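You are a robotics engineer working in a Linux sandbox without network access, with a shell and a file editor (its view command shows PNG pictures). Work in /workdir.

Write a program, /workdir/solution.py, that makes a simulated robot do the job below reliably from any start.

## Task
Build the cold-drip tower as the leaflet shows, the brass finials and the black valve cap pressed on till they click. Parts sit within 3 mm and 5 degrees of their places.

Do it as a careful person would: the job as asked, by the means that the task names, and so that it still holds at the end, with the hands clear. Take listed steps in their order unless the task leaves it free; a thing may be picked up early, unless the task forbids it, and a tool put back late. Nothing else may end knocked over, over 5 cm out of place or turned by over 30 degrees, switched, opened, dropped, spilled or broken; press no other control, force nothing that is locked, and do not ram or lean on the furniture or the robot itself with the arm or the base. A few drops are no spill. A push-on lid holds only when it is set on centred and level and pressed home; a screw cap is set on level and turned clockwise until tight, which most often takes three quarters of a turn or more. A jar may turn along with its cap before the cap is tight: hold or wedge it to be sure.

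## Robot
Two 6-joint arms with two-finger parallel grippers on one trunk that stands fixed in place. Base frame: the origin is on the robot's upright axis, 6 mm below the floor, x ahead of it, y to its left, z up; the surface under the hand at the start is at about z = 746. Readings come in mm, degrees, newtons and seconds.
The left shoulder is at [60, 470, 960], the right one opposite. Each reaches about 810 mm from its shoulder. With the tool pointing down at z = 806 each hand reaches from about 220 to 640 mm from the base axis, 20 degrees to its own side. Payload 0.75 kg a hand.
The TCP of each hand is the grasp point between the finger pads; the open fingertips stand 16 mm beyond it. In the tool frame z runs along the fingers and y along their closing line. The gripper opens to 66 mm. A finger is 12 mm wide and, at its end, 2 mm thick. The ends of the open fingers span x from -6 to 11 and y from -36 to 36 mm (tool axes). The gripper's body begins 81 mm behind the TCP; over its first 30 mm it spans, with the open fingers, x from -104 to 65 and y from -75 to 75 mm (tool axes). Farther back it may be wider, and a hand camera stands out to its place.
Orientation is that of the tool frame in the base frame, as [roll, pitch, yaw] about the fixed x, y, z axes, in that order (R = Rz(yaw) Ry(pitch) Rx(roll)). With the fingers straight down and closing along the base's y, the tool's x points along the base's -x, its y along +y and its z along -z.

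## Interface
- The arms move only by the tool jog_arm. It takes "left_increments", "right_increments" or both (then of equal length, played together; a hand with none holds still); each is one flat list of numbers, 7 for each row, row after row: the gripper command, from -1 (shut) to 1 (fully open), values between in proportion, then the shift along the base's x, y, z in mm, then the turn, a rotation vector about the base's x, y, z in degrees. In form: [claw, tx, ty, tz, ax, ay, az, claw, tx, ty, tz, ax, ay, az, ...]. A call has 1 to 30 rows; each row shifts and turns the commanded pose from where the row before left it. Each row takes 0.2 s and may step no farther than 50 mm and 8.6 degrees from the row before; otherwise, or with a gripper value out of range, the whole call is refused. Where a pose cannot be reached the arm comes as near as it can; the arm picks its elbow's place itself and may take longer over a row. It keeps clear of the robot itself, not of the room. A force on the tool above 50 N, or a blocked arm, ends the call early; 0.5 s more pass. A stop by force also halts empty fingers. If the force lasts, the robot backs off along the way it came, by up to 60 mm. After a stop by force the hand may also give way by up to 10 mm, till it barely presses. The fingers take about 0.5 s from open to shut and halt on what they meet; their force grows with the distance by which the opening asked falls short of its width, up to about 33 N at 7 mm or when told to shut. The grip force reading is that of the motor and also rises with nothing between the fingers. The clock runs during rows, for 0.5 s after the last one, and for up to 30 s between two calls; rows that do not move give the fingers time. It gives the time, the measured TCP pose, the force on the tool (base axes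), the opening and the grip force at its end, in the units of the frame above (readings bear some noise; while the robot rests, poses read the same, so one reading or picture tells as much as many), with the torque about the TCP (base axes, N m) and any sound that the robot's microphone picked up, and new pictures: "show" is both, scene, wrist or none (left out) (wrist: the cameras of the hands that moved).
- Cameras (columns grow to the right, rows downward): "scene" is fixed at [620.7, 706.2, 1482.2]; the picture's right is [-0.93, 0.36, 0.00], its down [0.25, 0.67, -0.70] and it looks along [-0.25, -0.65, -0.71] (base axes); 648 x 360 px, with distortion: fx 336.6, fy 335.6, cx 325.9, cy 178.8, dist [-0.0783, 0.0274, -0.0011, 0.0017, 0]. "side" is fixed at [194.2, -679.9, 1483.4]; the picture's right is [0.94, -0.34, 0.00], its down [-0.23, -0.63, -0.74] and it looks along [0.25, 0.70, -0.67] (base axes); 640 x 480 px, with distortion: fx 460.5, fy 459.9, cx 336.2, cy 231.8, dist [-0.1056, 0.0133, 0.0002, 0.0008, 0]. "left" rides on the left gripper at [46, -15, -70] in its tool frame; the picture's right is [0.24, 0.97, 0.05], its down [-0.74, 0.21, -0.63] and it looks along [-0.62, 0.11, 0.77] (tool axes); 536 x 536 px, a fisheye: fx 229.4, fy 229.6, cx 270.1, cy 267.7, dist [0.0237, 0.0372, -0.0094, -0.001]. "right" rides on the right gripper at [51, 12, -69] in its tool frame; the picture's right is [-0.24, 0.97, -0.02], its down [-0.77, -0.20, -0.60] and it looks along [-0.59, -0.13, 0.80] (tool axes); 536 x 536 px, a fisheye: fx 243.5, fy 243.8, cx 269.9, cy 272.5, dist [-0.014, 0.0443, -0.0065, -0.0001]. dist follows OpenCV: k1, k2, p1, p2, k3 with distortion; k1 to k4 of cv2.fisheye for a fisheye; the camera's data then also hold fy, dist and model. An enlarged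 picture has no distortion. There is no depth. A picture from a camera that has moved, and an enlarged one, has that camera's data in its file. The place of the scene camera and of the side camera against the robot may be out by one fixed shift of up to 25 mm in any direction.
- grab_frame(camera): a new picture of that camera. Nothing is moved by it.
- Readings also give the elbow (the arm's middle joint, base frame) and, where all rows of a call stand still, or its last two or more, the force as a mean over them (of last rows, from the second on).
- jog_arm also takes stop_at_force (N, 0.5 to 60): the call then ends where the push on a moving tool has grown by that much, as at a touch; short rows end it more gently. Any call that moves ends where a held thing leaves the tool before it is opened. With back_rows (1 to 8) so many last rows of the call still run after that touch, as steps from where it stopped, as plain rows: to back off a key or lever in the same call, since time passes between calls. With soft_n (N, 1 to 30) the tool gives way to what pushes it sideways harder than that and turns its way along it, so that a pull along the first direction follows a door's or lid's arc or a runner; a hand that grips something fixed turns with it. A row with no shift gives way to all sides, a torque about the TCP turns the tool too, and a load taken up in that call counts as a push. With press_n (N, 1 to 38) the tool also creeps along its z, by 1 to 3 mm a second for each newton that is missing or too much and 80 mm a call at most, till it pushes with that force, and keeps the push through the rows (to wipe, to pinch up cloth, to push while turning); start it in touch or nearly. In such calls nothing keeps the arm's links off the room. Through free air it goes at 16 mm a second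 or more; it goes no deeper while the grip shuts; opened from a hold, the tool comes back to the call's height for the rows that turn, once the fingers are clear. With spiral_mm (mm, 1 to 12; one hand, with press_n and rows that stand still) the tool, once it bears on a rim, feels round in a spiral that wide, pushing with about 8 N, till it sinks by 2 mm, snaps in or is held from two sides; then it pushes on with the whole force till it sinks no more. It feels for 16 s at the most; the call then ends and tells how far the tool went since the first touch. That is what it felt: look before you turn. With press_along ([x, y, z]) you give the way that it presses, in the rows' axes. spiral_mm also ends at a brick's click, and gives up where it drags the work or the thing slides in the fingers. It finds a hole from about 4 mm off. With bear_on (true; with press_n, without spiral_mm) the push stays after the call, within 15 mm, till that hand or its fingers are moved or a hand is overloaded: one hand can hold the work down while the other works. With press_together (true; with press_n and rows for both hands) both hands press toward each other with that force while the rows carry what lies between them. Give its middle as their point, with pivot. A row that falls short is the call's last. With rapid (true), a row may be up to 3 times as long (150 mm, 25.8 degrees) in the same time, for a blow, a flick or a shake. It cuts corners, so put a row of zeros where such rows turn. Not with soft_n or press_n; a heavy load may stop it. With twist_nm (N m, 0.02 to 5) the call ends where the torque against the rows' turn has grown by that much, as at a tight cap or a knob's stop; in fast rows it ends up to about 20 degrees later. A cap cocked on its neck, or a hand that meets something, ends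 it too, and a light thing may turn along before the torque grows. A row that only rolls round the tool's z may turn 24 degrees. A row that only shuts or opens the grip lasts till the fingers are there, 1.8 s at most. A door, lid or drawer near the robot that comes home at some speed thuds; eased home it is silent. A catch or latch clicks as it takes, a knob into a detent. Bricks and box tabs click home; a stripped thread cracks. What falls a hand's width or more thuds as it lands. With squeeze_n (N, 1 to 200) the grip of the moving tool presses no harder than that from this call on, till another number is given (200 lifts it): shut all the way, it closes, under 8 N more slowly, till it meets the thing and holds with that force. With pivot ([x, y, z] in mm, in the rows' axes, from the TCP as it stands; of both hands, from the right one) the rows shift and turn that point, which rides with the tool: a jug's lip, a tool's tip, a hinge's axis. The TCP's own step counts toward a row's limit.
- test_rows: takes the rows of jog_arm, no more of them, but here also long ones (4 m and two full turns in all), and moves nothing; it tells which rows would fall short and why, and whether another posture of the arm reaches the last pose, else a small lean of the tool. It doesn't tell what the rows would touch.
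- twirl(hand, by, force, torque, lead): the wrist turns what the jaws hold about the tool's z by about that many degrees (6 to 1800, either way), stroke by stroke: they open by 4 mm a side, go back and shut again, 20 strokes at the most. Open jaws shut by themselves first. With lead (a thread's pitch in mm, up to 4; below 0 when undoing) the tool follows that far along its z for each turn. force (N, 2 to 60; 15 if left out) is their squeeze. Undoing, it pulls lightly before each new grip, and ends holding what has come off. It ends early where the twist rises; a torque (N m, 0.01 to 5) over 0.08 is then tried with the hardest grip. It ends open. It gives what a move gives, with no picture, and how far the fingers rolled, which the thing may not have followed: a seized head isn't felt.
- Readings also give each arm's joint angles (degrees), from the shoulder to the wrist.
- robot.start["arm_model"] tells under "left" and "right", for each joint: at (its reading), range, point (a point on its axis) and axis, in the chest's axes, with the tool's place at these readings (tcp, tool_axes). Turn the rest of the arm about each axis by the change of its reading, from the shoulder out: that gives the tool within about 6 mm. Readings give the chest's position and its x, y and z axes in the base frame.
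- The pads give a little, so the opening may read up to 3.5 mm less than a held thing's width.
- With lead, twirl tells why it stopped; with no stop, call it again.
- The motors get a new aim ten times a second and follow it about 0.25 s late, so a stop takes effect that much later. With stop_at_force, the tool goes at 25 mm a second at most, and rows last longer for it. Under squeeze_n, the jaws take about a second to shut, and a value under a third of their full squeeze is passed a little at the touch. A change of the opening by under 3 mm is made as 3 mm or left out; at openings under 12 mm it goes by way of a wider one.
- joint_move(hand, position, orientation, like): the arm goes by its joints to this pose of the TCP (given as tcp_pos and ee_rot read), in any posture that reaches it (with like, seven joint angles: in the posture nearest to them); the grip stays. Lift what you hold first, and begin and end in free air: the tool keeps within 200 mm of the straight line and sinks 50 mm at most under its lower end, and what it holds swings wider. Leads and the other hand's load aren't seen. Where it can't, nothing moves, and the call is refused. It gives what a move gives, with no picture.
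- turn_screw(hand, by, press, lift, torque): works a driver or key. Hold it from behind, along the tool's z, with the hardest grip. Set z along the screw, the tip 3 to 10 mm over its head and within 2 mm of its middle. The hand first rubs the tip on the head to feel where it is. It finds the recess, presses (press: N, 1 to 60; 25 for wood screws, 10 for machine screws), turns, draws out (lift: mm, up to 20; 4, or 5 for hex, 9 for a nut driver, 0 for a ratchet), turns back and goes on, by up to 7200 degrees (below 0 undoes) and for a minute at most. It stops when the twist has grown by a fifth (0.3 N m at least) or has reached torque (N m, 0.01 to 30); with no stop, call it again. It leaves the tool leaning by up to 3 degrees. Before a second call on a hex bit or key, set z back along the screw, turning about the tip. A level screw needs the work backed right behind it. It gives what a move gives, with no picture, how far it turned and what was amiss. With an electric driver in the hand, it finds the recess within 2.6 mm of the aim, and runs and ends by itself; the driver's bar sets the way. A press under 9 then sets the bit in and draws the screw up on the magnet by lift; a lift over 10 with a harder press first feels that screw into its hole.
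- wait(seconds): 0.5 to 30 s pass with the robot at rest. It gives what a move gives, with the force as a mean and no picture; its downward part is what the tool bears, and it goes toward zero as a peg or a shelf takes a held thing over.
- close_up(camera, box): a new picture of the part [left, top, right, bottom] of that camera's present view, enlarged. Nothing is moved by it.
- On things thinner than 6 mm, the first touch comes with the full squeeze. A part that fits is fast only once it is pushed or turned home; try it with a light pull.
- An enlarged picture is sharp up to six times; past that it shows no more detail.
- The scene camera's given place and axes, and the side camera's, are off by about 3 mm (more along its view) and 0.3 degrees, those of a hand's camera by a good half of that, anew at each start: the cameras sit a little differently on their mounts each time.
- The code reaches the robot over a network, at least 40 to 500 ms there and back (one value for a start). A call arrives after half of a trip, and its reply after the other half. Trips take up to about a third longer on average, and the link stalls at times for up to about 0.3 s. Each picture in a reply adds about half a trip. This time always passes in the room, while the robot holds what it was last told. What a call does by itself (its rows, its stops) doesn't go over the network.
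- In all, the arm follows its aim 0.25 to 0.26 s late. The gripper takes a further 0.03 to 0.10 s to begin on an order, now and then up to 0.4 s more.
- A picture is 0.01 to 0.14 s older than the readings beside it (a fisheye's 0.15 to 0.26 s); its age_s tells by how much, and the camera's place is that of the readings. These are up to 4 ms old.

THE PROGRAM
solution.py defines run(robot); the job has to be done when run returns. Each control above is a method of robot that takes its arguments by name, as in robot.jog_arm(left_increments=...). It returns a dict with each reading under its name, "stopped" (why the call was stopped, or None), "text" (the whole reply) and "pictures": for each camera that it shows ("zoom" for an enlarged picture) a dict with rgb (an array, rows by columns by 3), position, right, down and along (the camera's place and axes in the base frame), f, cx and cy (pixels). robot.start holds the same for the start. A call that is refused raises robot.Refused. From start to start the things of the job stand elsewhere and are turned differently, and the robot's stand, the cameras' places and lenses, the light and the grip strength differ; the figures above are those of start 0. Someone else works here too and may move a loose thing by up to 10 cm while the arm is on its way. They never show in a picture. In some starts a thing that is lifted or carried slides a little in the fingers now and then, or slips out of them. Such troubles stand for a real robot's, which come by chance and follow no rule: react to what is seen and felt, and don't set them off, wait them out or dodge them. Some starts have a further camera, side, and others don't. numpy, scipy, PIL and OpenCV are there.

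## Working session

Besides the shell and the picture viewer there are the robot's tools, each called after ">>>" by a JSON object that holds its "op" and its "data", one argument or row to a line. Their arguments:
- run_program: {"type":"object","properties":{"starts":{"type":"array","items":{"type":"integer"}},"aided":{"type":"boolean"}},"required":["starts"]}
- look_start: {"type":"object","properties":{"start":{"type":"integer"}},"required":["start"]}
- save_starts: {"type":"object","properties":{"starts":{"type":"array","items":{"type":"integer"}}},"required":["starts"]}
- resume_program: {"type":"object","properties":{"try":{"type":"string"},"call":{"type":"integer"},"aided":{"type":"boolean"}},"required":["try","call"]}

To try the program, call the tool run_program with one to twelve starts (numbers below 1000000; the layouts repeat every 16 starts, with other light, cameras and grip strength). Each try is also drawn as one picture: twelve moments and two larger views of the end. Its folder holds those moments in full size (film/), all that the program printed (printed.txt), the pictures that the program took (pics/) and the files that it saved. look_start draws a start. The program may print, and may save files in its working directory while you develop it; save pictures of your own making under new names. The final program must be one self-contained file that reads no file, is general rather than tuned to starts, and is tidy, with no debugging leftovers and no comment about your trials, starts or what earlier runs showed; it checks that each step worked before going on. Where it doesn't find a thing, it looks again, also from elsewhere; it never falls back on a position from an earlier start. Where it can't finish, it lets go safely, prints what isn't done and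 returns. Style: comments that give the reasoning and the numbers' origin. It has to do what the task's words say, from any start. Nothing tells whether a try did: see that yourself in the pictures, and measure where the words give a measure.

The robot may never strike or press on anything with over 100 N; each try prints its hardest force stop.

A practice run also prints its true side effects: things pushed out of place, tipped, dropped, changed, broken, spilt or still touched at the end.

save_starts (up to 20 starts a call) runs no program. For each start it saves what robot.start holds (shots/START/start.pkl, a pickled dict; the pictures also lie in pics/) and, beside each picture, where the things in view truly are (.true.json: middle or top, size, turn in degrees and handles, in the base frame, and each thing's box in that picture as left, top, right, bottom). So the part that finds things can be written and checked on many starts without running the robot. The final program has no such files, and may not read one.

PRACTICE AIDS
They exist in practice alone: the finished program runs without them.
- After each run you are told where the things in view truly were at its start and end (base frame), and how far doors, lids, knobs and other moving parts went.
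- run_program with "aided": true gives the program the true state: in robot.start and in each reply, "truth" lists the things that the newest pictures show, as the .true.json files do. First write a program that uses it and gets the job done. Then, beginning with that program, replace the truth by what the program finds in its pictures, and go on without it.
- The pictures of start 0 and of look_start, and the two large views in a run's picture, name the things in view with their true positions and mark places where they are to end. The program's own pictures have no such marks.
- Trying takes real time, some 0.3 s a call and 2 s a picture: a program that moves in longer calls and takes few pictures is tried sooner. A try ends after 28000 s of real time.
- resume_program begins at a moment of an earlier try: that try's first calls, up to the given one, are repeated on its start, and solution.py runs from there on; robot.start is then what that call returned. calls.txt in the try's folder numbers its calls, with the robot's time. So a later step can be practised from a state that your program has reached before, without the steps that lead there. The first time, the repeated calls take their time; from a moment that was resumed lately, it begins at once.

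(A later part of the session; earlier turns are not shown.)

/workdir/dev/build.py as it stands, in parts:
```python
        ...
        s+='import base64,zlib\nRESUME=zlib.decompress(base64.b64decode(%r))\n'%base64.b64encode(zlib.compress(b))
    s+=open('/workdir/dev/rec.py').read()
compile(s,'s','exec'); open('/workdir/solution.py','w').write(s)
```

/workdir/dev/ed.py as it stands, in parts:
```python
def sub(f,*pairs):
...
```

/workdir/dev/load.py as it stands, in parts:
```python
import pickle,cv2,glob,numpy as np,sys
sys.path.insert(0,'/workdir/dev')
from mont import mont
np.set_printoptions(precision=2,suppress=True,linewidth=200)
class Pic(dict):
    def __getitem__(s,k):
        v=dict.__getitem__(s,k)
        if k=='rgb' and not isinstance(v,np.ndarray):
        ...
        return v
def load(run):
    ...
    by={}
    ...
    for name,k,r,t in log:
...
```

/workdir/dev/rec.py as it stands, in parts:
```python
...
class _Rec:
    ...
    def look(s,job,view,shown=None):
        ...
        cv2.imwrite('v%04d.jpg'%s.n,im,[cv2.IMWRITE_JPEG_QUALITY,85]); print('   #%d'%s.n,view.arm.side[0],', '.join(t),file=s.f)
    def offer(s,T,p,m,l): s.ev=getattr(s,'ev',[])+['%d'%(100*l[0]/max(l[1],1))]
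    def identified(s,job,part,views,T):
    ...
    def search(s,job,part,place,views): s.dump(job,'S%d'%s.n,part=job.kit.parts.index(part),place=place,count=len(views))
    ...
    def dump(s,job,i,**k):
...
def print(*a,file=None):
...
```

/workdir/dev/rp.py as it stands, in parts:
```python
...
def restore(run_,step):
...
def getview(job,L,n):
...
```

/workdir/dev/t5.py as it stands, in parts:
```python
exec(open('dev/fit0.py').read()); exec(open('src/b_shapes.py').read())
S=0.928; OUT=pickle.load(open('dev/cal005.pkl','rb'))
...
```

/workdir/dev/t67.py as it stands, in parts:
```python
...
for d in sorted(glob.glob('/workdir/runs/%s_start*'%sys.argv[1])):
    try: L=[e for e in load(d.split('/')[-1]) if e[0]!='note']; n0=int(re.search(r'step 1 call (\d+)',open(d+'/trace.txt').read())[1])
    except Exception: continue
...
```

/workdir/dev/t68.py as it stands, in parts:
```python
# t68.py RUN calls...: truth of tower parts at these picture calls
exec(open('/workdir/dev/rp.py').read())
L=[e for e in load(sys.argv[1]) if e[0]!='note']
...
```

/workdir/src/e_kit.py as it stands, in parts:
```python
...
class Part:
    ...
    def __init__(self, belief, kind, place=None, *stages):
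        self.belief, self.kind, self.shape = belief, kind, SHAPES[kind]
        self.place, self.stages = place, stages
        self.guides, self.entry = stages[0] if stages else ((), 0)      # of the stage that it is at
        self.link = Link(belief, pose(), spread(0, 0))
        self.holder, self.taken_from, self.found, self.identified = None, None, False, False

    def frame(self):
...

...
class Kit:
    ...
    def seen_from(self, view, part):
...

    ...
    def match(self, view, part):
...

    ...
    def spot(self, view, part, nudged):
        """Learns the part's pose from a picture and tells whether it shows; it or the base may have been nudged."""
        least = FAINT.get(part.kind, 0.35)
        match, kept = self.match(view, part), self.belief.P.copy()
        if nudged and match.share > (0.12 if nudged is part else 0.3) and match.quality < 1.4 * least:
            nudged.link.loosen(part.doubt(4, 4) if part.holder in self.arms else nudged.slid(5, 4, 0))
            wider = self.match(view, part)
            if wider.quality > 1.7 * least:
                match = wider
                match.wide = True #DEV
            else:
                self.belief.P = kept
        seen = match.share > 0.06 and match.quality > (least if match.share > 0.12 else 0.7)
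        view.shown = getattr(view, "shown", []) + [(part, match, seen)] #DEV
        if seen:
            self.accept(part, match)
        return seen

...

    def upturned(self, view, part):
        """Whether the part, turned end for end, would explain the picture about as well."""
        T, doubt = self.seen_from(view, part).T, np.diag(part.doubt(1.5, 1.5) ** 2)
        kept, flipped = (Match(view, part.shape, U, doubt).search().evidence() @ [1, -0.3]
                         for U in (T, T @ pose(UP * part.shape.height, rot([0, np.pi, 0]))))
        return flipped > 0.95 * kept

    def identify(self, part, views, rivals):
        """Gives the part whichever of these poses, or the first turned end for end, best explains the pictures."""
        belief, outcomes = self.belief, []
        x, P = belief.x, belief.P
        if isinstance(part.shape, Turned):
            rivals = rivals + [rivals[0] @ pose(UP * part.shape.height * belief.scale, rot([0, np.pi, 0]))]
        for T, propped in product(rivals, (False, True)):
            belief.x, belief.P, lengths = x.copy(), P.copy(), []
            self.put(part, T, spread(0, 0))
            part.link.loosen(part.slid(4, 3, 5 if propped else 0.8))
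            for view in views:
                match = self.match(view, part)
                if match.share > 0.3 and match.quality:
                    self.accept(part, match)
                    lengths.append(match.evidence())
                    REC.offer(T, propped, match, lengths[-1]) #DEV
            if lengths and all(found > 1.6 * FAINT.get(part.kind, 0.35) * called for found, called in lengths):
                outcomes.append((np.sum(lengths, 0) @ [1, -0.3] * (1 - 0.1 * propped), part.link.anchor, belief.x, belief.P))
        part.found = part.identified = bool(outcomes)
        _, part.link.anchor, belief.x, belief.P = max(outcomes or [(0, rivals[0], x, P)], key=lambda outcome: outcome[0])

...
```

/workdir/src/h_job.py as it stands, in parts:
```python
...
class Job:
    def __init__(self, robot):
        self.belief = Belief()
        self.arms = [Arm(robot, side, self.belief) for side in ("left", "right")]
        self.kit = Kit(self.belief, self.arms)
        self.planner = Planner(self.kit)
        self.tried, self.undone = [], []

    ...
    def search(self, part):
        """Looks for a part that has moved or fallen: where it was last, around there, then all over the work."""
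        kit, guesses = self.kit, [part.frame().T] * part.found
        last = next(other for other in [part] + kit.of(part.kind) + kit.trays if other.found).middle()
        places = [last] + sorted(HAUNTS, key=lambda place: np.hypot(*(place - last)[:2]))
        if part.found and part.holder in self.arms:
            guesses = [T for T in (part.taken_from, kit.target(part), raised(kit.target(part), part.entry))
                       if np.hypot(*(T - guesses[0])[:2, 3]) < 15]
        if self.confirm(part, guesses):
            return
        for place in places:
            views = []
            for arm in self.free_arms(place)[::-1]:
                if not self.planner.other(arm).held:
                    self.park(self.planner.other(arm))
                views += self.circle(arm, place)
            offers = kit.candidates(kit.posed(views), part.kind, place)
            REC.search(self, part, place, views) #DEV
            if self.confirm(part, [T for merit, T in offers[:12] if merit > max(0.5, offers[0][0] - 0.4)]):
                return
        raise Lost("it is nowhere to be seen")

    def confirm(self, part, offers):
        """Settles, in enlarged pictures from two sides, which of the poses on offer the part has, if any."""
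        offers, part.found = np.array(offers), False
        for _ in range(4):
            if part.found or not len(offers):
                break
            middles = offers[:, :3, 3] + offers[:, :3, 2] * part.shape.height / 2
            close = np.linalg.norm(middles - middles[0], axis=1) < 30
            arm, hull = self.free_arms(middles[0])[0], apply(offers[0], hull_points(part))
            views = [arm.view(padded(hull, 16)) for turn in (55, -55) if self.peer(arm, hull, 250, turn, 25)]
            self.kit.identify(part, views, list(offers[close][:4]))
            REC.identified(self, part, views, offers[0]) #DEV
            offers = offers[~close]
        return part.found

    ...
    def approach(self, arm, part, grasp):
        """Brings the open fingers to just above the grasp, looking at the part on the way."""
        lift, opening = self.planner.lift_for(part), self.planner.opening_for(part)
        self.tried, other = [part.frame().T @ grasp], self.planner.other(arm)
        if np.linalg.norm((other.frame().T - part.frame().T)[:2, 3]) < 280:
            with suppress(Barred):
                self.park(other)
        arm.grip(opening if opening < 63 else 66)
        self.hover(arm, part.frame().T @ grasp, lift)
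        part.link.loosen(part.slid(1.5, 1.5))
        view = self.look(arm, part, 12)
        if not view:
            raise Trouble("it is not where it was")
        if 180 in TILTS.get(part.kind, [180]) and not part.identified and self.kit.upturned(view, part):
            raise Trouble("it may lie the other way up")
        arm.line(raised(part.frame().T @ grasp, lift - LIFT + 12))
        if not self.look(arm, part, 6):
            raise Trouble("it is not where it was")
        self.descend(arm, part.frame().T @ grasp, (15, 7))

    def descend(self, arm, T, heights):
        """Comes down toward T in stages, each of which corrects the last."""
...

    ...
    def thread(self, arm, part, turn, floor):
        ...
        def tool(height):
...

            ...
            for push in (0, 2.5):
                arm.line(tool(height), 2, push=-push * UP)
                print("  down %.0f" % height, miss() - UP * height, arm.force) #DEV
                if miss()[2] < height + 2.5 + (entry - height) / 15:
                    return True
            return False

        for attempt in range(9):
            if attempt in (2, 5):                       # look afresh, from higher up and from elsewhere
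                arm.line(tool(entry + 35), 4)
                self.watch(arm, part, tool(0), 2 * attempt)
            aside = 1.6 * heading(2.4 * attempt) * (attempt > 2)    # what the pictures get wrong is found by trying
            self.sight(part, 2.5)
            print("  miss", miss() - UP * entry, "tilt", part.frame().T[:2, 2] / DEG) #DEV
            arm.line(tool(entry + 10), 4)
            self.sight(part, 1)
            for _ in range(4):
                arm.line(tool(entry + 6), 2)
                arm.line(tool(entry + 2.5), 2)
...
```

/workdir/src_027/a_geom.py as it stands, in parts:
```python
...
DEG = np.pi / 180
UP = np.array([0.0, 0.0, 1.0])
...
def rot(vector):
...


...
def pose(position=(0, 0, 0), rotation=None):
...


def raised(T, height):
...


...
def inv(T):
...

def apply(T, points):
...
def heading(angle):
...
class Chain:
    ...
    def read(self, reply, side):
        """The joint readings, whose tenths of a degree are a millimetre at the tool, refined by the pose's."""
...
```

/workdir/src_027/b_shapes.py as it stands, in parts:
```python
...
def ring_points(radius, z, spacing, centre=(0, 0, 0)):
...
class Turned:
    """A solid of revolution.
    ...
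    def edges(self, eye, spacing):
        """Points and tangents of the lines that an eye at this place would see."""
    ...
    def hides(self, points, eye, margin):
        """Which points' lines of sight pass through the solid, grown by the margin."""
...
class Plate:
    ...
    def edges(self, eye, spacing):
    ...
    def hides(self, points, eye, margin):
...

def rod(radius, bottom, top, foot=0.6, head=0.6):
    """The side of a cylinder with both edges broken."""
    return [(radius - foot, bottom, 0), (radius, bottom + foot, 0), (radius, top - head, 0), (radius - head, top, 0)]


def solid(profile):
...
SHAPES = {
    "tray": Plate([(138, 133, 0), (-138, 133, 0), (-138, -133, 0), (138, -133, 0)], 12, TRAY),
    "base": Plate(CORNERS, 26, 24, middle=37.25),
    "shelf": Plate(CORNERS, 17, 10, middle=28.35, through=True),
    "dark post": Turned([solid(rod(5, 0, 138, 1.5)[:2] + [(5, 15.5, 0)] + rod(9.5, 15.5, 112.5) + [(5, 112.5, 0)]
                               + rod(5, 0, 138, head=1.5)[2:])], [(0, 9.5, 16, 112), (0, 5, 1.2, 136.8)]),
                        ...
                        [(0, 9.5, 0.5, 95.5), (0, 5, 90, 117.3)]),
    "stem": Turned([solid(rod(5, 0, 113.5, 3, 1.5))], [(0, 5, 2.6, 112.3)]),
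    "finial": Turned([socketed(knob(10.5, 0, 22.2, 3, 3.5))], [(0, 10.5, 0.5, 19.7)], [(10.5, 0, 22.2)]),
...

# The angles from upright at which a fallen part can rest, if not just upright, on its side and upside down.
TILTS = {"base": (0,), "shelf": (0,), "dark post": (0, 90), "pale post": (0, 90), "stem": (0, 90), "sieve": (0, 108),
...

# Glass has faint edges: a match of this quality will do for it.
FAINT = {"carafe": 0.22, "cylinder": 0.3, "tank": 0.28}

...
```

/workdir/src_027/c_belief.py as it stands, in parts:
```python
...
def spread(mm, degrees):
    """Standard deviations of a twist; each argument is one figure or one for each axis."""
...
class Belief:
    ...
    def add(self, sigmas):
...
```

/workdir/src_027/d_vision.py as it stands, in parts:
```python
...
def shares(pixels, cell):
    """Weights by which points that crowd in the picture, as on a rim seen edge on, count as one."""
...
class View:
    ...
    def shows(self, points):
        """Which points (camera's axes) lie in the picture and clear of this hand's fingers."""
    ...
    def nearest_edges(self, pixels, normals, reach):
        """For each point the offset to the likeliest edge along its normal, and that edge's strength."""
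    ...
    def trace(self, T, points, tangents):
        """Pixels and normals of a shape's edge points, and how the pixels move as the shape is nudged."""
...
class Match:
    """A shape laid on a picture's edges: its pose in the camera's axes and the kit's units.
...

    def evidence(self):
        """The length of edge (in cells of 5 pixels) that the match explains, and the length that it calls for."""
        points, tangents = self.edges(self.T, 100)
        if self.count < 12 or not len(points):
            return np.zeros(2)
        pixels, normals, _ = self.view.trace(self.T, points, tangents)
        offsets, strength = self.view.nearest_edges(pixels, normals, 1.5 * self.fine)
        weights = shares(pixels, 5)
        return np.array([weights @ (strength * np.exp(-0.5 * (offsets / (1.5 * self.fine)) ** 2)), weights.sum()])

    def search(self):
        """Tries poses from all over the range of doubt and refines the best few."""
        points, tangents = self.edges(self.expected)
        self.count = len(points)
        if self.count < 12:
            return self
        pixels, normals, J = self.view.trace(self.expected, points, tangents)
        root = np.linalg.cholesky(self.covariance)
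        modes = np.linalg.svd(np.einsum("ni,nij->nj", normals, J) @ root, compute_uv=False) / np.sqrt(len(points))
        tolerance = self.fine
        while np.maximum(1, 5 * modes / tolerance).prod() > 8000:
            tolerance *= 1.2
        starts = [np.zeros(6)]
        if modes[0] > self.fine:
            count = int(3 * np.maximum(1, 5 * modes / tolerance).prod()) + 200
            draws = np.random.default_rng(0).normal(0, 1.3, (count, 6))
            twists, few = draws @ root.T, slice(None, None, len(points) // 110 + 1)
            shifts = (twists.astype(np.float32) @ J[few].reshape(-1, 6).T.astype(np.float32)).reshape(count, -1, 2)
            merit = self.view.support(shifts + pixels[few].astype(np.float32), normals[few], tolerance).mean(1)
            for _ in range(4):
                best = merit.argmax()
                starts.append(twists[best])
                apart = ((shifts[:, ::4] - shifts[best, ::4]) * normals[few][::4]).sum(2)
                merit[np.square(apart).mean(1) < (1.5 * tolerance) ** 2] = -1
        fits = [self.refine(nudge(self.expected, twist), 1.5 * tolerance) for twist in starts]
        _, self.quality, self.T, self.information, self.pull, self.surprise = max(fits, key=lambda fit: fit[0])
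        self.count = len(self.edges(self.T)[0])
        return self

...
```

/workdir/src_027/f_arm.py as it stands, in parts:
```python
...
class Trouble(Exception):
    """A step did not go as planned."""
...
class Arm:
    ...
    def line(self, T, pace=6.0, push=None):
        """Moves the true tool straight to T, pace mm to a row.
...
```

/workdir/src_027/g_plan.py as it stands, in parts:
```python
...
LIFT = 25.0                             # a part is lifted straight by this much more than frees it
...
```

View /workdir/out/m.png

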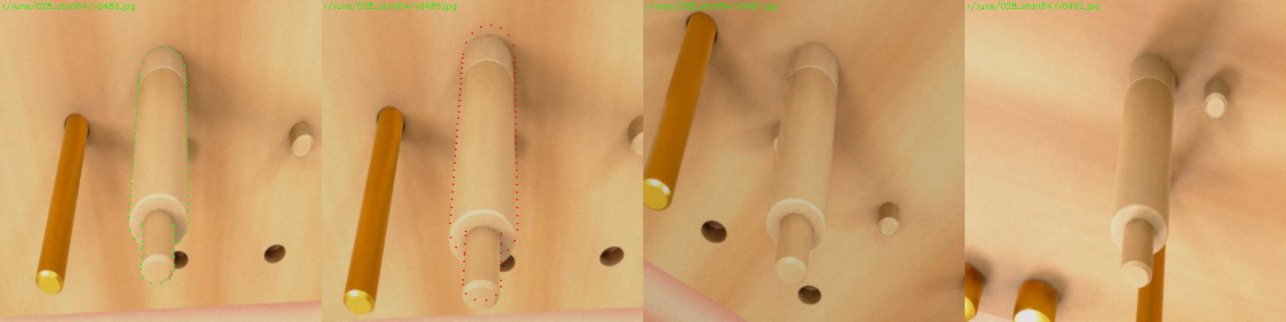

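```bash
cd /workdir && cat dev/off.py | head -30; cat > dev/t69.py <<'E'
exec(open('/workdir/dev/rp.py').read())
import glob, sys, scipy.linalg as sl
out=[]
for d in sorted(glob.glob('runs/028_start*')+glob.glob('runs/027_start*'))[int(sys.argv[1])::2]:
    run_=d[5:]
    raw=load(run_); job,L=restore(run_,1); n=-1; pend=[]
    for e in raw:
        if e[0]!='note': n+=1; continue
        if e[1]=='match' and not e[2][5] and e[2][4]>0.4 and e[2][0] not in('base','shelf','tray'): pend.append((n,e[2]))
    import re
    tr=open(d+'/trace.txt').read().split('\n')
    single={int(m.group(1)) for l in tr for m in [re.match(r'   #(\d+) . [^,]*$',l)] if m and '!' not in l}
    seen=set()
    for i,(n,(kind,T,P,q,sh,_)) in enumerate(pend):
        if i+1<len(pend) and pend[i+1][0]==n and n-1 in single and n-1 not in seen: n-=1
        if n not in single or n in seen: continue
        seen.add(n)
        try: job.n=0 if n<job.n else job.n; v=getview(job,L,n)
        except Exception as ex: continue
        m=Match(v,SHAPES[kind],T,np.eye(6)); m.count=50
        points,tangents=m.edges(T,100)
        if len(points)<12: continue
        px,nr,_=v.trace(T,points,tangents); off,st=v.nearest_edges(px,nr,1.5*m.fine); w=shares(px,5); h=st*np.exp(-0.5*(off/(1.5*m.fine))**2)
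        ev=sl.eigvalsh((nr*(w*h)[:,None]).T@nr,(nr*w[:,None]).T@nr)
        ring=np.abs(tangents[:,2])<0.1
        out.append((run_,n,kind,q,sh,w@h/w.sum(),ev[0],(w*h)[ring].sum()/max(w[ring].sum(),1e-9),w[ring].sum()))
pickle.dump(out,open('out/t69_%s.pkl'%sys.argv[1],'wb'))
E
(python3 dev/t69.py 0 & python3 dev/t69.py 1; wait) 2>&1 | tail -5
python3 - <<'E'
import pickle,numpy as np
o=pickle.load(open('/workdir/out/t69_0.pkl','rb'))+pickle.load(open('/workdir/out/t69_1.pkl','rb'))
np.set_printoptions(precision=2,suppress=True)
for k in sorted({e[2] for e in o}):
    a=np.array([e[3:] for e in o if e[2]==k]); print(k,len(a),'all',np.percentile(a[:,2],[0,5,50]),'worst',np.percentile(a[:,3],[0,5,50]),'ring',np.percentile(a[:,4],[0,5,50]))
for e in sorted([e for e in o if e[2] in('pale post','dark post','stem')],key=lambda e:e[6])[:14]: print(e[:3],np.array(e[3:]))
E
```

```text
import os; os.environ["OMP_NUM_THREADS"]=os.environ["OPENBLAS_NUM_THREADS"]="1"
# offline helpers
import sys,time; sys.path.insert(0,'/workdir/dev')
from load import *
import glob as _g
for _f in sorted(_g.glob('/workdir/src/*.py')): exec(compile(open(_f).read(),_f,'exec'))
cv2.setNumThreads(1)
SC=[.928,.949,1.07,1.012,1.035,1.016,1.051,.963,.981,.98,1.072,1.013,1.0,.926,1.021,.937]
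NAMES={'drip tower base':'base','dark post':'dark post','pale post':'pale post','tower shelf':'shelf','drip carafe':'carafe','grounds cylinder':'cylinder','drip sieve':'sieve','shower dish':'dish','water tank':'tank','valve stem':'stem','tank lid':'lid'}
def true_pose(t,s):
    k=NAMES[t['name']]; p=np.r_[t['centre'][:2],t['centre'][2]-SHAPES[k].height*s/2]; a=(t['yaw']+90)*DEG
    if k in('base','shelf'): return k,pose(p-heading(a)*16.5*s,rot([0,0,a]))
    return k,pose(p)
def truths(L,s):
    out={}
    for n,k,r in L:
        if n!='note':
            for t in r.get('truth',[]):
                if t['name'] in NAMES: out[(t['name'],tuple(np.round(np.array(t['centre'][:2])/1)))]=true_pose(t,s)
    return list(out.values())
class FakeArm:
    def __init__(s,belief,start,side):
        s.side=side; s.chain=Chain(start,side); s.mount=inv(read_pose(start,side))@camera_pose(start['pictures'][side]); s.calibration=Calibration(belief,s.chain,s.mount); s.note(start); s.held=None
    def note(s,r):
        if s.side+'_tcp_pos' in r: s.q=s.chain.read(r,s.side); s.opening=r[s.side+'_grip_width']; s.read=read_pose(r,s.side)
    def frame(s): return s.calibration.tool(s.q,s.read)
def overlay(view,matches,im=None,z=1,col=(0,255,0)):
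    if im is None: im=cv2.resize(np.clip(view.colour[:,:,::-1],0,255).astype(np.uint8),None,fx=z,fy=z,interpolation=cv2.INTER_CUBIC)
    for m in matches:
        P,_=m.edges(m.T)
cap 62 all [0.58 0.63 0.76] worst [0.52 0.59 0.75] ring [0.61 0.64 0.76]
carafe 36 all [0.39 0.47 0.58] worst [0.24 0.39 0.55] ring [0.32 0.46 0.58]
cylinder 43 all [0.57 0.6  0.66] worst [0.56 0.59 0.65] ring [0.56 0.6  0.66]
dark post 108 all [0.6  0.71 0.8 ] worst [0.43 0.53 0.78] ring [0.44 0.61 0.8 ]
dish 45 all [0.84 0.85 0.89] worst [0.8  0.83 0.88] ring [0.84 0.84 0.89]
finial 153 all [0.68 0.73 0.83] worst [0.62 0.71 0.81] ring [0.71 0.74 0.83]
lid 42 all [0.32 0.71 0.81] worst [0.3  0.64 0.78] ring [0.29 0.72 0.81]
pale post 124 all [0.45 0.54 0.73] worst [0.06 0.42 0.66] ring [0.09 0.46 0.67]
sieve 43 all [0.75 0.8  0.84] worst [0.67 0.77 0.83] ring [0.78 0.81 0.86]
stem 48 all [0.6  0.74 0.84] worst [0.06 0.39 0.61] ring [0.12 0.27 0.48]
tank 35 all [0.5  0.51 0.58] worst [0.47 0.47 0.56] ring [0.49 0.51 0.59]
('028_start64', 643, 'pale post') [ 0.66  0.45  0.47  0.06  0.09 66.22]
('028_start53', 903, 'stem') [0.63 0.92 0.6  0.06 0.12 9.83]
('027_start57', 819, 'stem') [ 0.88  0.87  0.72  0.08  0.17 27.08]
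('028_start64', 617, 'pale post') [ 0.49  0.7   0.46  0.08  0.12 68.15]
('027_start38', 361, 'pale post') [ 0.7   0.48  0.45  0.33  0.36 68.42]
('027_start38', 359, 'pale post') [ 0.7   0.51  0.49  0.34  0.38 62.18]
('028_start58', 844, 'stem') [ 0.85  0.88  0.77  0.39  0.27 29.17]
('027_start36', 389, 'pale post') [ 0.73  1.    0.74  0.39  0.48 74.07]
('027_start38', 668, 'stem') [ 0.88  0.87  0.8   0.4   0.27 27.67]
('028_start63', 401, 'pale post') [ 0.73  0.74  0.54  0.42  0.46 57.75]
('028_start58', 572, 'pale post') [ 0.75  1.    0.75  0.42  0.41 25.83]
('028_start60', 111, 'dark post') [ 0.79  0.71  0.6   0.43  0.44 69.27]
('028_start63', 403, 'pale post') [ 0.72  0.72  0.57  0.44  0.47 67.1 ]
('027_start42', 662, 'stem') [ 0.86  0.89  0.77  0.44  0.31 26.  ]
```

```bash
cd /workdir && awk '/== step 17/,/== step 18/' runs/028_start53/trace.txt | cut -c1-130 | head -40
```

```text
== step 17 call 847
stem left lean 60 cost 3.1 inf
   #852 l stem q88 s86 u0 d1.9
   #854 l stem q88 s86 u0 d0.6
  at grasp [1.3 0.4 0.9]
  opening 8.6 of 10.1
   #860 l stem q90 s84 u1 d1.4
DROPPED
TROUBLE stem dropped 867
lost at [453.9  76.5 340.6]
   offer [639.6 127.2 753.7] [ 0.2 -1.   0. ] 57 27 52 33 61 44 44 50 62 23 27 51 61 42 61 28 57 25 37 48
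   offer [469.7 164.5 771. ] [-0.6 -0.8  0. ] 66 61 68 63 61 65 68 63 31 30 55 62 37 67 63
   #902 l stem q62 s100 u0 d0.2
   #903 l stem q62 s91 u0 d0.1
  found [469.1 151.5 771.3] [-0.6 -0.8  0.1]
stem left lean 90 cost 17.9 inf
  route shortfall 1.38 [50. 11.]
  barred
  route shortfall 1.50 [50. 11.]
TROUBLE stem no free way 905
   offer [469.1 151.5 771.3] [-0.6 -0.8  0.1] 83 82 69 81 84 81 64 78
   #913 l stem q82 s100 u0 d0.1
   #914 l stem q77 s100 u0 d0.0
  found [394.9  42.1 778.9] [ 0.6  0.8 -0.1]
stem left lean 54 cost 5.8 inf
   #917 l stem q82 s100 u0 d0.8
   #919 l stem q82 s100 u3 d0.3
  at grasp [ 0.3  0.1 -0.5]
  opening 8.6 of 10.1
   #925 l stem q82 s46 u0 d1.1
  route shortfall 0.62 [ 2. 32.]
   #931 l tank q51 s29 u0 d0.5, shel q54 s4 u0 d0.1!, stem q82 s46 u0 d1.0
   #932 r tank q40 s88 u1 d0.7, shel q62 s32 u0 d0.2, stem q78 s90 u2 d1.0
  miss [-1.   0.1 85.9] tilt [0.2 0.5]
   #934 l tank q65 s10 u2 d0.6!, shel q0 s2 u0 d0.0!, stem q83 s46 u0 d0.2
   #935 r tank q41 s86 u0 d0.4, shel q65 s33 u0 d0.1, stem q72 s90 u0 d0.2
  near [-0.4 -0.5  2.4]
  down 21 [-0.7  0.  -0.1] [-0.4 -1.   1.2]
  down 14 [-0.6  0.1  0.1] [ 0.3 -0.5  0.9]
  down 7 [-0.1  0.3 -0.3] [ 0.7 -1.   1.8]
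```

```bash
cd /workdir && python3 - <<'E'
import cv2,numpy as np,glob
ims=[]
for n in (854,860,913,914,919,925,932):
    f=glob.glob('runs/028_start53/pics/*%d_*.png'%n); f=[x for x in f if int(x.split('/')[-1].split('_')[0])==n]
    im=cv2.imread('runs/028_start53/v%04d.jpg'%n); ims.append(im)
ims.append(ims[0]*0)
cv2.imwrite('out/m.png',cv2.resize(np.vstack([np.hstack(ims[:4]),np.hstack(ims[4:])]),None,fx=.75,fy=.75,interpolation=cv2.INTER_AREA))
E
```

```text
(no output)
```

View /workdir/out/m.png

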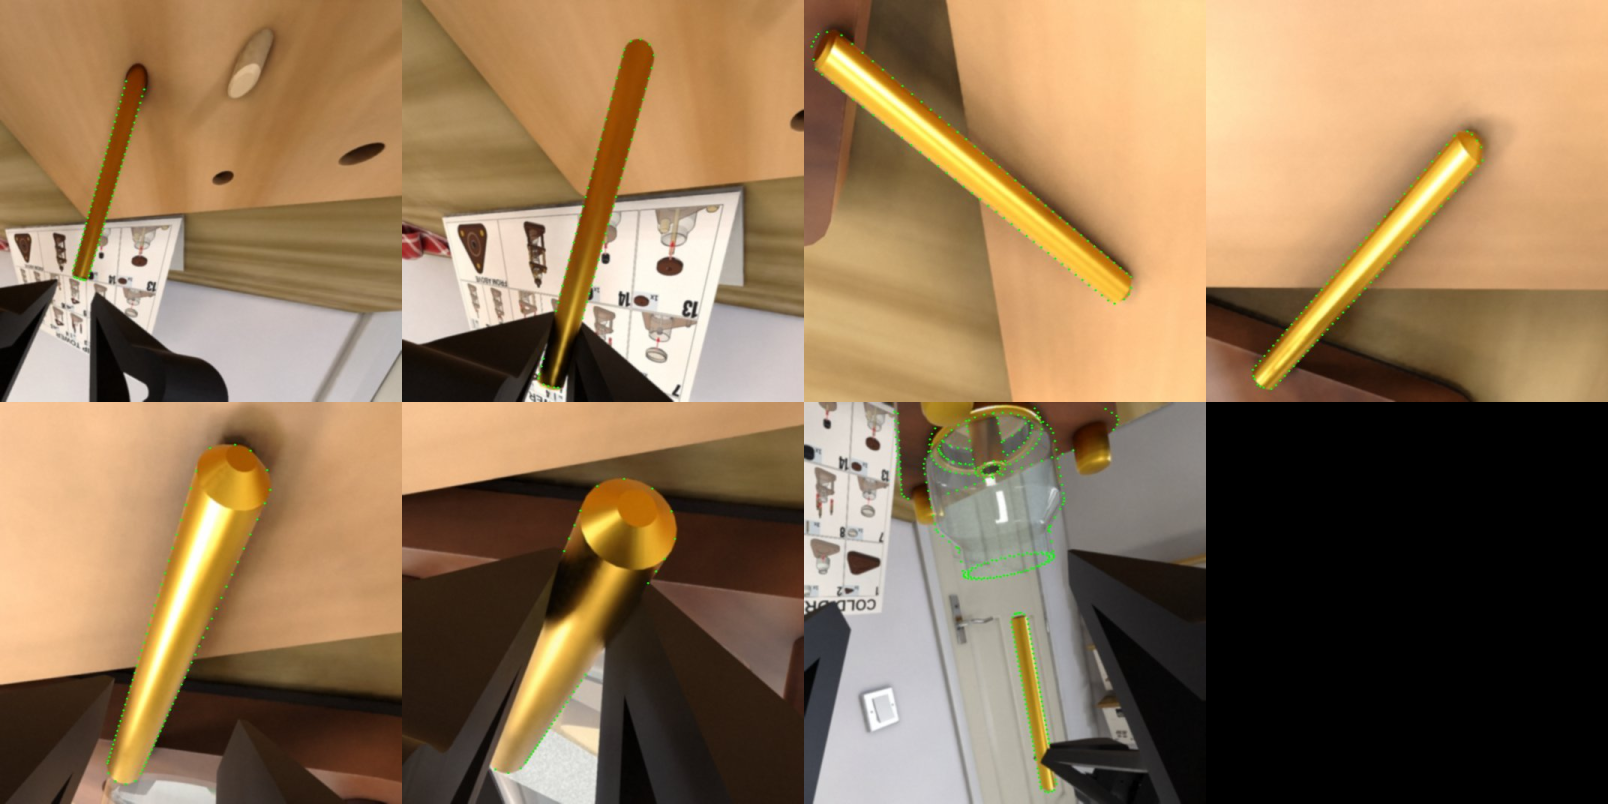

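```bash
cd /workdir && cat > dev/coll.py <<'E'
# collect(runs, kinds) -> yields (run,n,kind,T,held,view) for single-part looks
import re,glob
def collect(pattern,kinds,part=None):
  for d in sorted(sum([glob.glob('/workdir/runs/%s_start*'%p) for p in pattern.split()],[]))[slice(part,None,2) if part is not None else slice(None)]:
    run_=d.split('/')[-1]
    try: raw=load(run_); job,L=restore(run_,1)
    except Exception: continue
    n=-1; pend=[]
    for e in raw:
        if e[0]!='note': n+=1; continue
        if e[1]=='match' and e[2][4]>0.3 and e[2][0] in kinds: pend.append((n,e[2]))
    tr=open(d+'/trace.txt').read().split('\n')
    single={int(m.group(1)) for l in tr for m in [re.match(r'   #(\d+) . [^,]*$',l)] if m and '!' not in l}
    seen=set()
    for i,(n,(kind,T,P,q,sh,held)) in enumerate(pend):
        if i+1<len(pend) and pend[i+1][0]==n and n-1 in single and n-1 not in seen: n-=1
        if n not in single or n in seen: continue
        seen.add(n)
        try: job.n=0 if n<job.n else job.n; v=getview(job,L,n)
        except Exception as ex: continue
        yield run_,n,kind,T,held,v
E
cat > dev/t70.py <<'E'
exec(open('/workdir/dev/rp.py').read()); exec(open('/workdir/dev/coll.py').read())
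np.set_printoptions(precision=2,suppress=True)
R={'stem':[(2,0),(5,3),(5,112),(3.5,113.5)],'pale post':[(9.5,16),(9.5,95.4),(9.2,95.7),(8.9,96),(5,96),(5,117),(3.5,118.5)],'dark post':[(9.2,112.2),(5,112.5),(5,136.5),(3.5,138)]}
out={}
for run_,n,kind,T,held,v in collect('027 028',R,int(sys.argv[1])):
    m=Match(v,SHAPES[kind],T,np.eye(6)); eye=inv(T)[:3,3]
    own,_=m.edges(T,100)
    for r,z in R[kind]:
        p,t,o=ring_points(r,z,0.7)
        keep=~SHAPES[kind].hides(p,eye,-0.4)&v.shows(apply(T,p))&(((eye-p)*o).sum(1)>0)&((eye[2]>z)==(z>50) or r==5 and z!=96 or z==16)
        if keep.sum()<5: continue
        px,nr,_=v.trace(T,p[keep],t[keep]); off,st=v.nearest_edges(px,nr,1.5*m.fine)
        out.setdefault((kind,r,z),[]).append(((st*np.exp(-0.5*(off/(1.5*m.fine))**2)).mean()))
for k,a in sorted(out.items()): print(k,len(a),np.percentile(a,[5,25,50,75]))
E
python3 dev/t70.py 0
```

```text
('dark post', 3.5, 138) 79 [0.25 0.31 0.41 0.53]
('dark post', 5, 112.5) 81 [0.58 0.66 0.71 0.75]
('dark post', 5, 136.5) 81 [0.17 0.37 0.8  0.83]
('dark post', 9.2, 112.2) 81 [0.41 0.54 0.59 0.7 ]
('pale post', 3.5, 118.5) 68 [0.17 0.28 0.34 0.38]
('pale post', 5, 96) 89 [0.35 0.53 0.61 0.68]
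('pale post', 5, 117) 98 [0.19 0.37 0.52 0.67]
('pale post', 8.9, 96) 89 [0.32 0.49 0.57 0.64]
('pale post', 9.2, 95.7) 89 [0.26 0.36 0.43 0.48]
('pale post', 9.5, 16) 98 [0.16 0.34 0.47 0.58]
('pale post', 9.5, 95.4) 90 [0.17 0.28 0.51 0.56]
('stem', 2, 0) 2 [0.07 0.17 0.28 0.4 ]
('stem', 3.5, 113.5) 24 [0.02 0.31 0.43 0.55]
('stem', 5, 3) 31 [0.08 0.14 0.54 0.88]
('stem', 5, 112) 29 [0.08 0.46 0.56 0.69]
```

```bash
cd /workdir && cat > dev/t71.py <<'E'
exec(open('/workdir/dev/rp.py').read()); exec(open('/workdir/dev/coll.py').read())
np.set_printoptions(precision=2,suppress=True)
S0=SHAPES['stem']; S1=Turned([solid([(r,z,1) for r,z,_ in rod(5,0,113.5,3,1.5)])],[(0,5,2.6,112.3)])
last=None
for run_,n,kind,T,held,v in collect('021 022 023 024 027 028',['stem'],int(sys.argv[1])):
    tr=open('/workdir/runs/%s/trace.txt'%run_).read()
    if 'TROUBLE stem' not in tr: continue
    o=[]
    for S in (S0,S1):
        e=[Match(v,S,U,np.diag((spread(1.5,1.5)*[1,1,1,1,1,0])**2)).search().evidence()@[1,-0.3] for U in (T,T@pose(UP*113.5,rot([0,np.pi,0])))]
        o.append('%+.0f'%(e[0]-e[1]))
    print(('\n'+run_ if run_!=last else ''),'%d%s:'%(n,'h'*held)+'/'.join(o),end=''); last=run_
print()
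E
(python3 dev/t71.py 0 > out/a.txt & python3 dev/t71.py 1; wait; cat out/a.txt) 2>&1 | tail -30
```

```text
021_start10 810:-0/+2 813:+29/+16 819h:-7/+13 834:+7/+7 840:-7/-11 842:-2/-3 844:-4/-2
021_start5 906:-2/-3 909:+14/+4 915h:+5/+3 955:+2/-3 956:-2/+2 960:-6/+2
028_start53 852:+4/+8 854:+1/+8 860h:-2/+3 903:+0/+3 914:-5/-6 917:-16/-13 919:+0/-12 925h:+8/-28
028_start58 844:+14/+6 846:+19/+33 852h:+1/+1 869:+7/+6 872:+3/+0 874:+11/+4

021_start4 748:+2/+4 751:-2/-6 757h:+5/+5 772:+5/+11 776:+1/+0 780:+8/+3
028_start55 725:+3/+10 727:+8/+10 733h:+1/+0 761:+1/+5 765:+2/+3 767:+7/+7 780:-4/+3 785:+10/+3 787:+11/+6
028_start65 725:+5/+5 727:+5/+14 733h:+3/+3 754:+10/+9 758:+2/+3 760:+9/+9 766h:+1/+2
```

```bash
cd /workdir && for d in runs/02[4-8]_*; do s=$(grep '^stuck' $d/trace.txt 2>/dev/null | awk '{print $2}' | sort | uniq -c | awk '{printf "%s:%s ",$2,$1}'); [ -n "$s" ] && echo -n "${d#runs/} $s| "; done; echo; awk '/== step 5 /,/== step 6 /' runs/028_start53/trace.txt | cut -c1-170 | sed -n 8,48p; grep -n "mishaps" src/g_plan.py
```

```text
024_start33 finial:2 | 024_start43 pale:8 shelf:1 | 024_start44 shelf:2 | 024_start46 pale:1 shelf:1 | 024_start47 carafe:1 shelf:4 | 027_start36 dark:1 | 027_start37 dark:1 | 027_start57 pale:2 shelf:1 | 027_start61 dark:1 finial:1 shelf:3 | 028_start50 cylinder:1 finial:1 | 028_start53 shelf:10 | 028_start63 dark:4 dish:2 pale:1 | 
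  route shortfall 0.21 [19. 33.]
DROPPED
TROUBLE shelf dropped 234
lost at [373.1 294.6 187.4]
   offer [373.  292.  776.6] [0.1 0.1 1. ] 82 75 82 74
   #240 l shel q84 s100 u0 d0.1
   #241 l shel q76 s100 u0 d0.1
  found [375.  293.1 776.4] [0.1 0.  1. ]
shelf left lean 15 cost 0.4 inf
   #244 l shel q80 s94 u0 d1.0
   #246 l shel q80 s88 u1 d0.3
  at grasp [-0.7  0.   0.2]
  opening 21.3 of 21.9
   #252 l shel q82 s66 u0 d0.5
  route shortfall 0.21 [19. 33.]
   #257 l base q75 s17 u1 d1.6, dark q0 s0 u0 d0.0!, dark q0 s0 u0 d0.0!, dark q0 s0 u0 d0.0!, shel q77 s66 u0 d0.1
   #258 r dark q74 s77 u5 d2.6, base q34 s35 u0 d0.5!, dark q61 s63 u5 d1.7, dark q60 s36 u0 d0.1, shel q78 s65 u7 d1.7
  miss [-1.8 -1.  25. ] tilt [-0.1 -0.1]
   #260 l base q69 s17 u5 d0.9, dark q0 s0 u0 d0.0!, dark q0 s0 u0 d0.0!, dark q0 s0 u0 d0.0!, shel q82 s66 u0 d0.1
   #261 r base q40 s38 u1 d0.4, dark q73 s74 u1 d0.2, dark q59 s61 u1 d0.1, dark q60 s26 u10 d0.5, shel q75 s61 u0 d0.2
  near [1.  0.1 2.7]
  down 20 [ 2.  -1.5  4.9] [ 1.7 -2.4  7.5]
  down 20 [0.8 0.3 3.5] [-1.1  1.5  6.7]
stuck shelf [ 0.8  0.3 -2. ]
   #266 l base q60 s19 u2 d1.5, dark q0 s3 u0 d0.0!, dark q0 s0 u0 d0.0!, dark q0 s0 u0 d0.0!, shel q81 s65 u1 d0.9
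   #267 r base q39 s38 u0 d0.2, dark q68 s71 u35 d0.6, dark q50 s58 u4 d0.2, dark q1 s25 u0 d0.0!, shel q77 s62 u4 d0.5
  miss [ 1.7  0.9 -1.3] tilt [-2.5  2. ]
   #269 l base q73 s16 u5 d1.4, dark q0 s0 u0 d0.0!, dark q0 s0 u0 d0.0!, dark q0 s0 u0 d0.0!, shel q81 s65 u0 d0.1
   #270 r base q40 s38 u0 d0.0, dark q71 s74 u17 d0.5, dark q63 s63 u1 d0.1, dark q58 s23 u25 d0.7, shel q79 s61 u1 d0.3
  near [0.2 0.9 0.8]
  down 20 [ 1.8 -1.   5.8] [0.5 0.2 4.4]
  down 20 [ 2.5 -1.7  5.6] [ 1.4 -1.6  8.7]
stuck shelf [ 2.5 -1.7  0.1]
   #277 l base q78 s16 u0 d0.5, dark q0 s0 u0 d0.0!, dark q0 s0 u0 d0.0!, dark q0 s0 u0 d0.0!, shel q77 s65 u0 d0.1
   #278 r dark q66 s68 u1 d1.3, dark q77 s58 u3 d0.6, dark q78 s58 u6 d0.9, base q39 s23 u0 d0.1, shel q79 s79 u2 d0.6
  miss [ 0.1  0.9 34.7] tilt [-0.2 -0. ]
   #280 l base q68 s16 u3 d1.1, dark q0 s0 u0 d0.0!, dark q0 s0 u0 d0.0!, dark q0 s0 u0 d0.0!, shel q77 s65 u0 d0.1
   #281 r dark q76 s65 u2 d0.4, dark q80 s65 u2 d0.2, base q39 s29 u1 d0.2, dark q65 s48 u0 d0.1, shel q79 s77 u1 d0.2
  near [-0.6  0.3  1.3]
  down 20 [ 2.7 -2.5  5.7] [ 2.3 -3.4  8.9]
  down 20 [-1.  -0.3  2.3] [-2.   5.1  6. ]
79:        self.mishaps = []                               # poses of the tool at which something went wrong
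141:        return sum(6 * np.exp(-np.square(between(T, U) / spread(60, 15)).sum()) for U in self.mishaps)
```

```bash
cd /workdir && cp -r src src_028 && head -20 src/a_geom.py && cat > /tmp/e.py <<'E'
exec(open('dev/ed.py').read())
sub('src/b_shapes.py',
 '''def rod(radius, bottom, top, foot=0.6, head=0.6):
    """The side of a cylinder with both edges broken."""
    return [(radius - foot, bottom, 0), (radius, bottom + foot, 0), (radius, top - head, 0), (radius - head, top, 0)]
''','''def rod(radius, bottom, top, foot=0.6, head=0.6, crisp=0):
    """The side of a cylinder with both edges broken."""
    corners = (radius - foot, bottom), (radius, bottom + foot), (radius, top - head), (radius - head, top)
    return [(*corner, crisp) for corner in corners]
''',
 'rod(5, 0, 113.5, 3, 1.5)','rod(5, 0, 113.5, 3, 1.5, crisp=1)',
 '''# Glass has faint edges: a match of this quality will do for it.
FAINT = {"carafe": 0.22, "cylinder": 0.3, "tank": 0.28}''',
 '''# The quality of match at which a part counts as seen. Glass has faint edges, and so has pale wood on the pale trays.
FAINT = {**dict.fromkeys(SHAPES, 0.35), "carafe": 0.22, "cylinder": 0.3, "tank": 0.28, "pale post": 0.28}''')
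sub('src/d_vision.py',
 ('    def evidence(self):','    def search(self):'),
 '''    def evidence(self):
        """The length of edge (in cells of 5 pixels) that the match explains, less a part of what it calls for.

        With it come the share that is found of all its edges, and of those in the direction that fares worst:
        any two parallel lines make a rod's sides, but not its ends.
        """
        points, tangents = self.edges(self.T, 100)
        if self.count < 12 or not len(points):
            return np.zeros(3)
        pixels, normals, _ = self.view.trace(self.T, points, tangents)
        offsets, strength = self.view.nearest_edges(pixels, normals, 1.5 * self.fine)
        called = shares(pixels, 5)
        found = called * strength * np.exp(-0.5 * (offsets / (1.5 * self.fine)) ** 2)
        facing = np.array([(normals @ heading(angle)[:2]) ** 2 for angle in np.arange(0, 180, 5) * DEG])
        return np.array([found.sum() - 0.3 * called.sum(), found.sum() / called.sum(),
                         (facing @ found / (facing @ called + 1e-6)).min()])

''')
sub('src/e_kit.py',
 'least = FAINT.get(part.kind, 0.35)','least = FAINT[part.kind]',
 '''        self.holder, self.taken_from, self.found, self.identified = None, None, False, False
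''','''        self.holder, self.taken_from, self.found = None, None, False
        self.witnesses = 0                              # how many enlarged pictures have settled which way round it is
''',
 ('    def upturned(self, view, part):','    def identify('),
 '''    def upturned(self, views, part):
        """Whether the part, turned end for end, would explain the pictures about as well."""
        doubt = np.diag(part.doubt(1.5, 1.5) ** 2)
        kept, flipped = (sum(Match(view, part.shape, self.seen_from(view, part).T @ turn, doubt).search().evidence()[0]
                             for view in views) for turn in (pose(), pose(UP * part.shape.height, rot([0, np.pi, 0]))))
        return flipped > (1 if part.witnesses else 0.95) * kept

''',
 'belief.x, belief.P, lengths = x.copy(), P.copy(), []','belief.x, belief.P, evidence = x.copy(), P.copy(), []',
 ('                    lengths.append(match.evidence())','        _, part.link.anchor, belief.x'),
 '''                    evidence.append(match.evidence())
                    REC.offer(T, propped, match, evidence[-1]) #DEV
            if evidence and (np.min(evidence, 0)[1:] > np.array([1.6, 0.7]) * FAINT[part.kind]).all():
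                outcomes.append((np.sum(evidence, 0)[0] * (1 - 0.1 * propped), part.link.anchor, belief.x, belief.P))
        part.found, part.witnesses = bool(outcomes), len(views)
''')
sub('dev/rec.py',"['%d'%(100*l[0]/max(l[1],1))]","['%d/%d'%(100*l[1],100*l[2])]")
sub('src/h_job.py',
 'self.tried, self.undone = [], []','self.tried, self.glimpses, self.undone = [], [], []',
 '''        if self.confirm(part, guesses):
            return
''','''        glimpses, self.glimpses = self.glimpses, []
        if self.confirm(part, guesses, glimpses):
            return
''',
 'def confirm(self, part, offers):','def confirm(self, part, offers, glimpses=()):',
 'self.kit.identify(part, views, list(offers[close][:4]))','self.kit.identify(part, [*glimpses, *views], list(offers[close][:4]))',
 ('        view = self.look(arm, part, 12)\n        if not view:','        self.descend(arm, part.frame().T @ grasp, (15, 7))'),
 '''        views = [self.look(arm, part, 12)]
        if all(views):
            arm.line(raised(part.frame().T @ grasp, lift - LIFT + 12))
            views.append(self.look(arm, part, 6))
        if not all(views):
            raise Trouble("it is not where it was")
        reversible = 180 in TILTS[part.kind] or abs(part.frame().T[2, 2]) < 0.7
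        if reversible and part.witnesses < 3 and self.kit.upturned(views, part):
            self.tried, self.glimpses = [], views
            raise Trouble("it may lie the other way round")
''',
 '''            if attempt in (2, 5):                       # look afresh, from higher up and from elsewhere
                arm.line(tool(entry + 35), 4)
                self.watch''','''            if attempt:                                 # the pads spring back once the part is lifted off
                arm.line(tool(entry + 25), 4)
            if attempt in (2, 5):                       # look afresh from elsewhere
                self.watch''')
sub('src/b_shapes.py',
 ('# The angles from upright at which a fallen part can rest','# The quality of match'),
 '''# The angles from upright at which a fallen part can rest.
TILTS = {**dict.fromkeys(SHAPES, (0, 90, 180)), "base": (0,), "shelf": (0,), "dark post": (0, 90), "pale post": (0, 90),
         "stem": (0, 90), "sieve": (0, 108), "cylinder": (0, 95, 180)}

''')
E
python3 /tmp/e.py; grep -n "TILTS\|FAINT\|identified\|evidence()" src/*.py | cut -c1-150
```

```text
import time
from contextlib import suppress
from itertools import combinations, product

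import cv2
import numpy as np
from scipy.optimize import linear_sum_assignment
from scipy.spatial import cKDTree
from scipy.spatial.transform import Rotation

DEG = np.pi / 180
UP = np.array([0.0, 0.0, 1.0])


# ---------------------------------------------------------------- poses (4 x 4 matrices, mm)

def rot(vector):
    return cv2.Rodrigues(np.asarray(vector, float))[0]


src/b_shapes.py:251:TILTS = {**dict.fromkeys(SHAPES, (0, 90, 180)), "base": (0,), "shelf": (0,), "dark post": (0, 90), "pale post": (0, 90),
src/b_shapes.py:255:FAINT = {**dict.fromkeys(SHAPES, 0.35), "carafe": 0.22, "cylinder": 0.3, "tank": 0.28, "pale post": 0.28}
src/e_kit.py:118:        least = FAINT[part.kind]
src/e_kit.py:272:        tilts = TILTS.get(kind, (0, 90, 180)) if fallen else (0,)
src/e_kit.py:339:        kept, flipped = (sum(Match(view, part.shape, self.seen_from(view, part).T @ turn, doubt).search().evidence()[0]
src/e_kit.py:357:                    evidence.append(match.evidence())
src/e_kit.py:359:            if evidence and (np.min(evidence, 0)[1:] > np.array([1.6, 0.7]) * FAINT[part.kind]).all():
src/g_plan.py:205:        tilts = TILTS.get(part.kind, (0, 80 if shape.height < shape.radius else 90, 180))[part.kind in ("dark post", "stem"):]
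src/h_job.py:186:            REC.identified(self, part, views, offers[0]) #DEV
src/h_job.py:251:        reversible = 180 in TILTS[part.kind] or abs(part.frame().T[2, 2]) < 0.7
```

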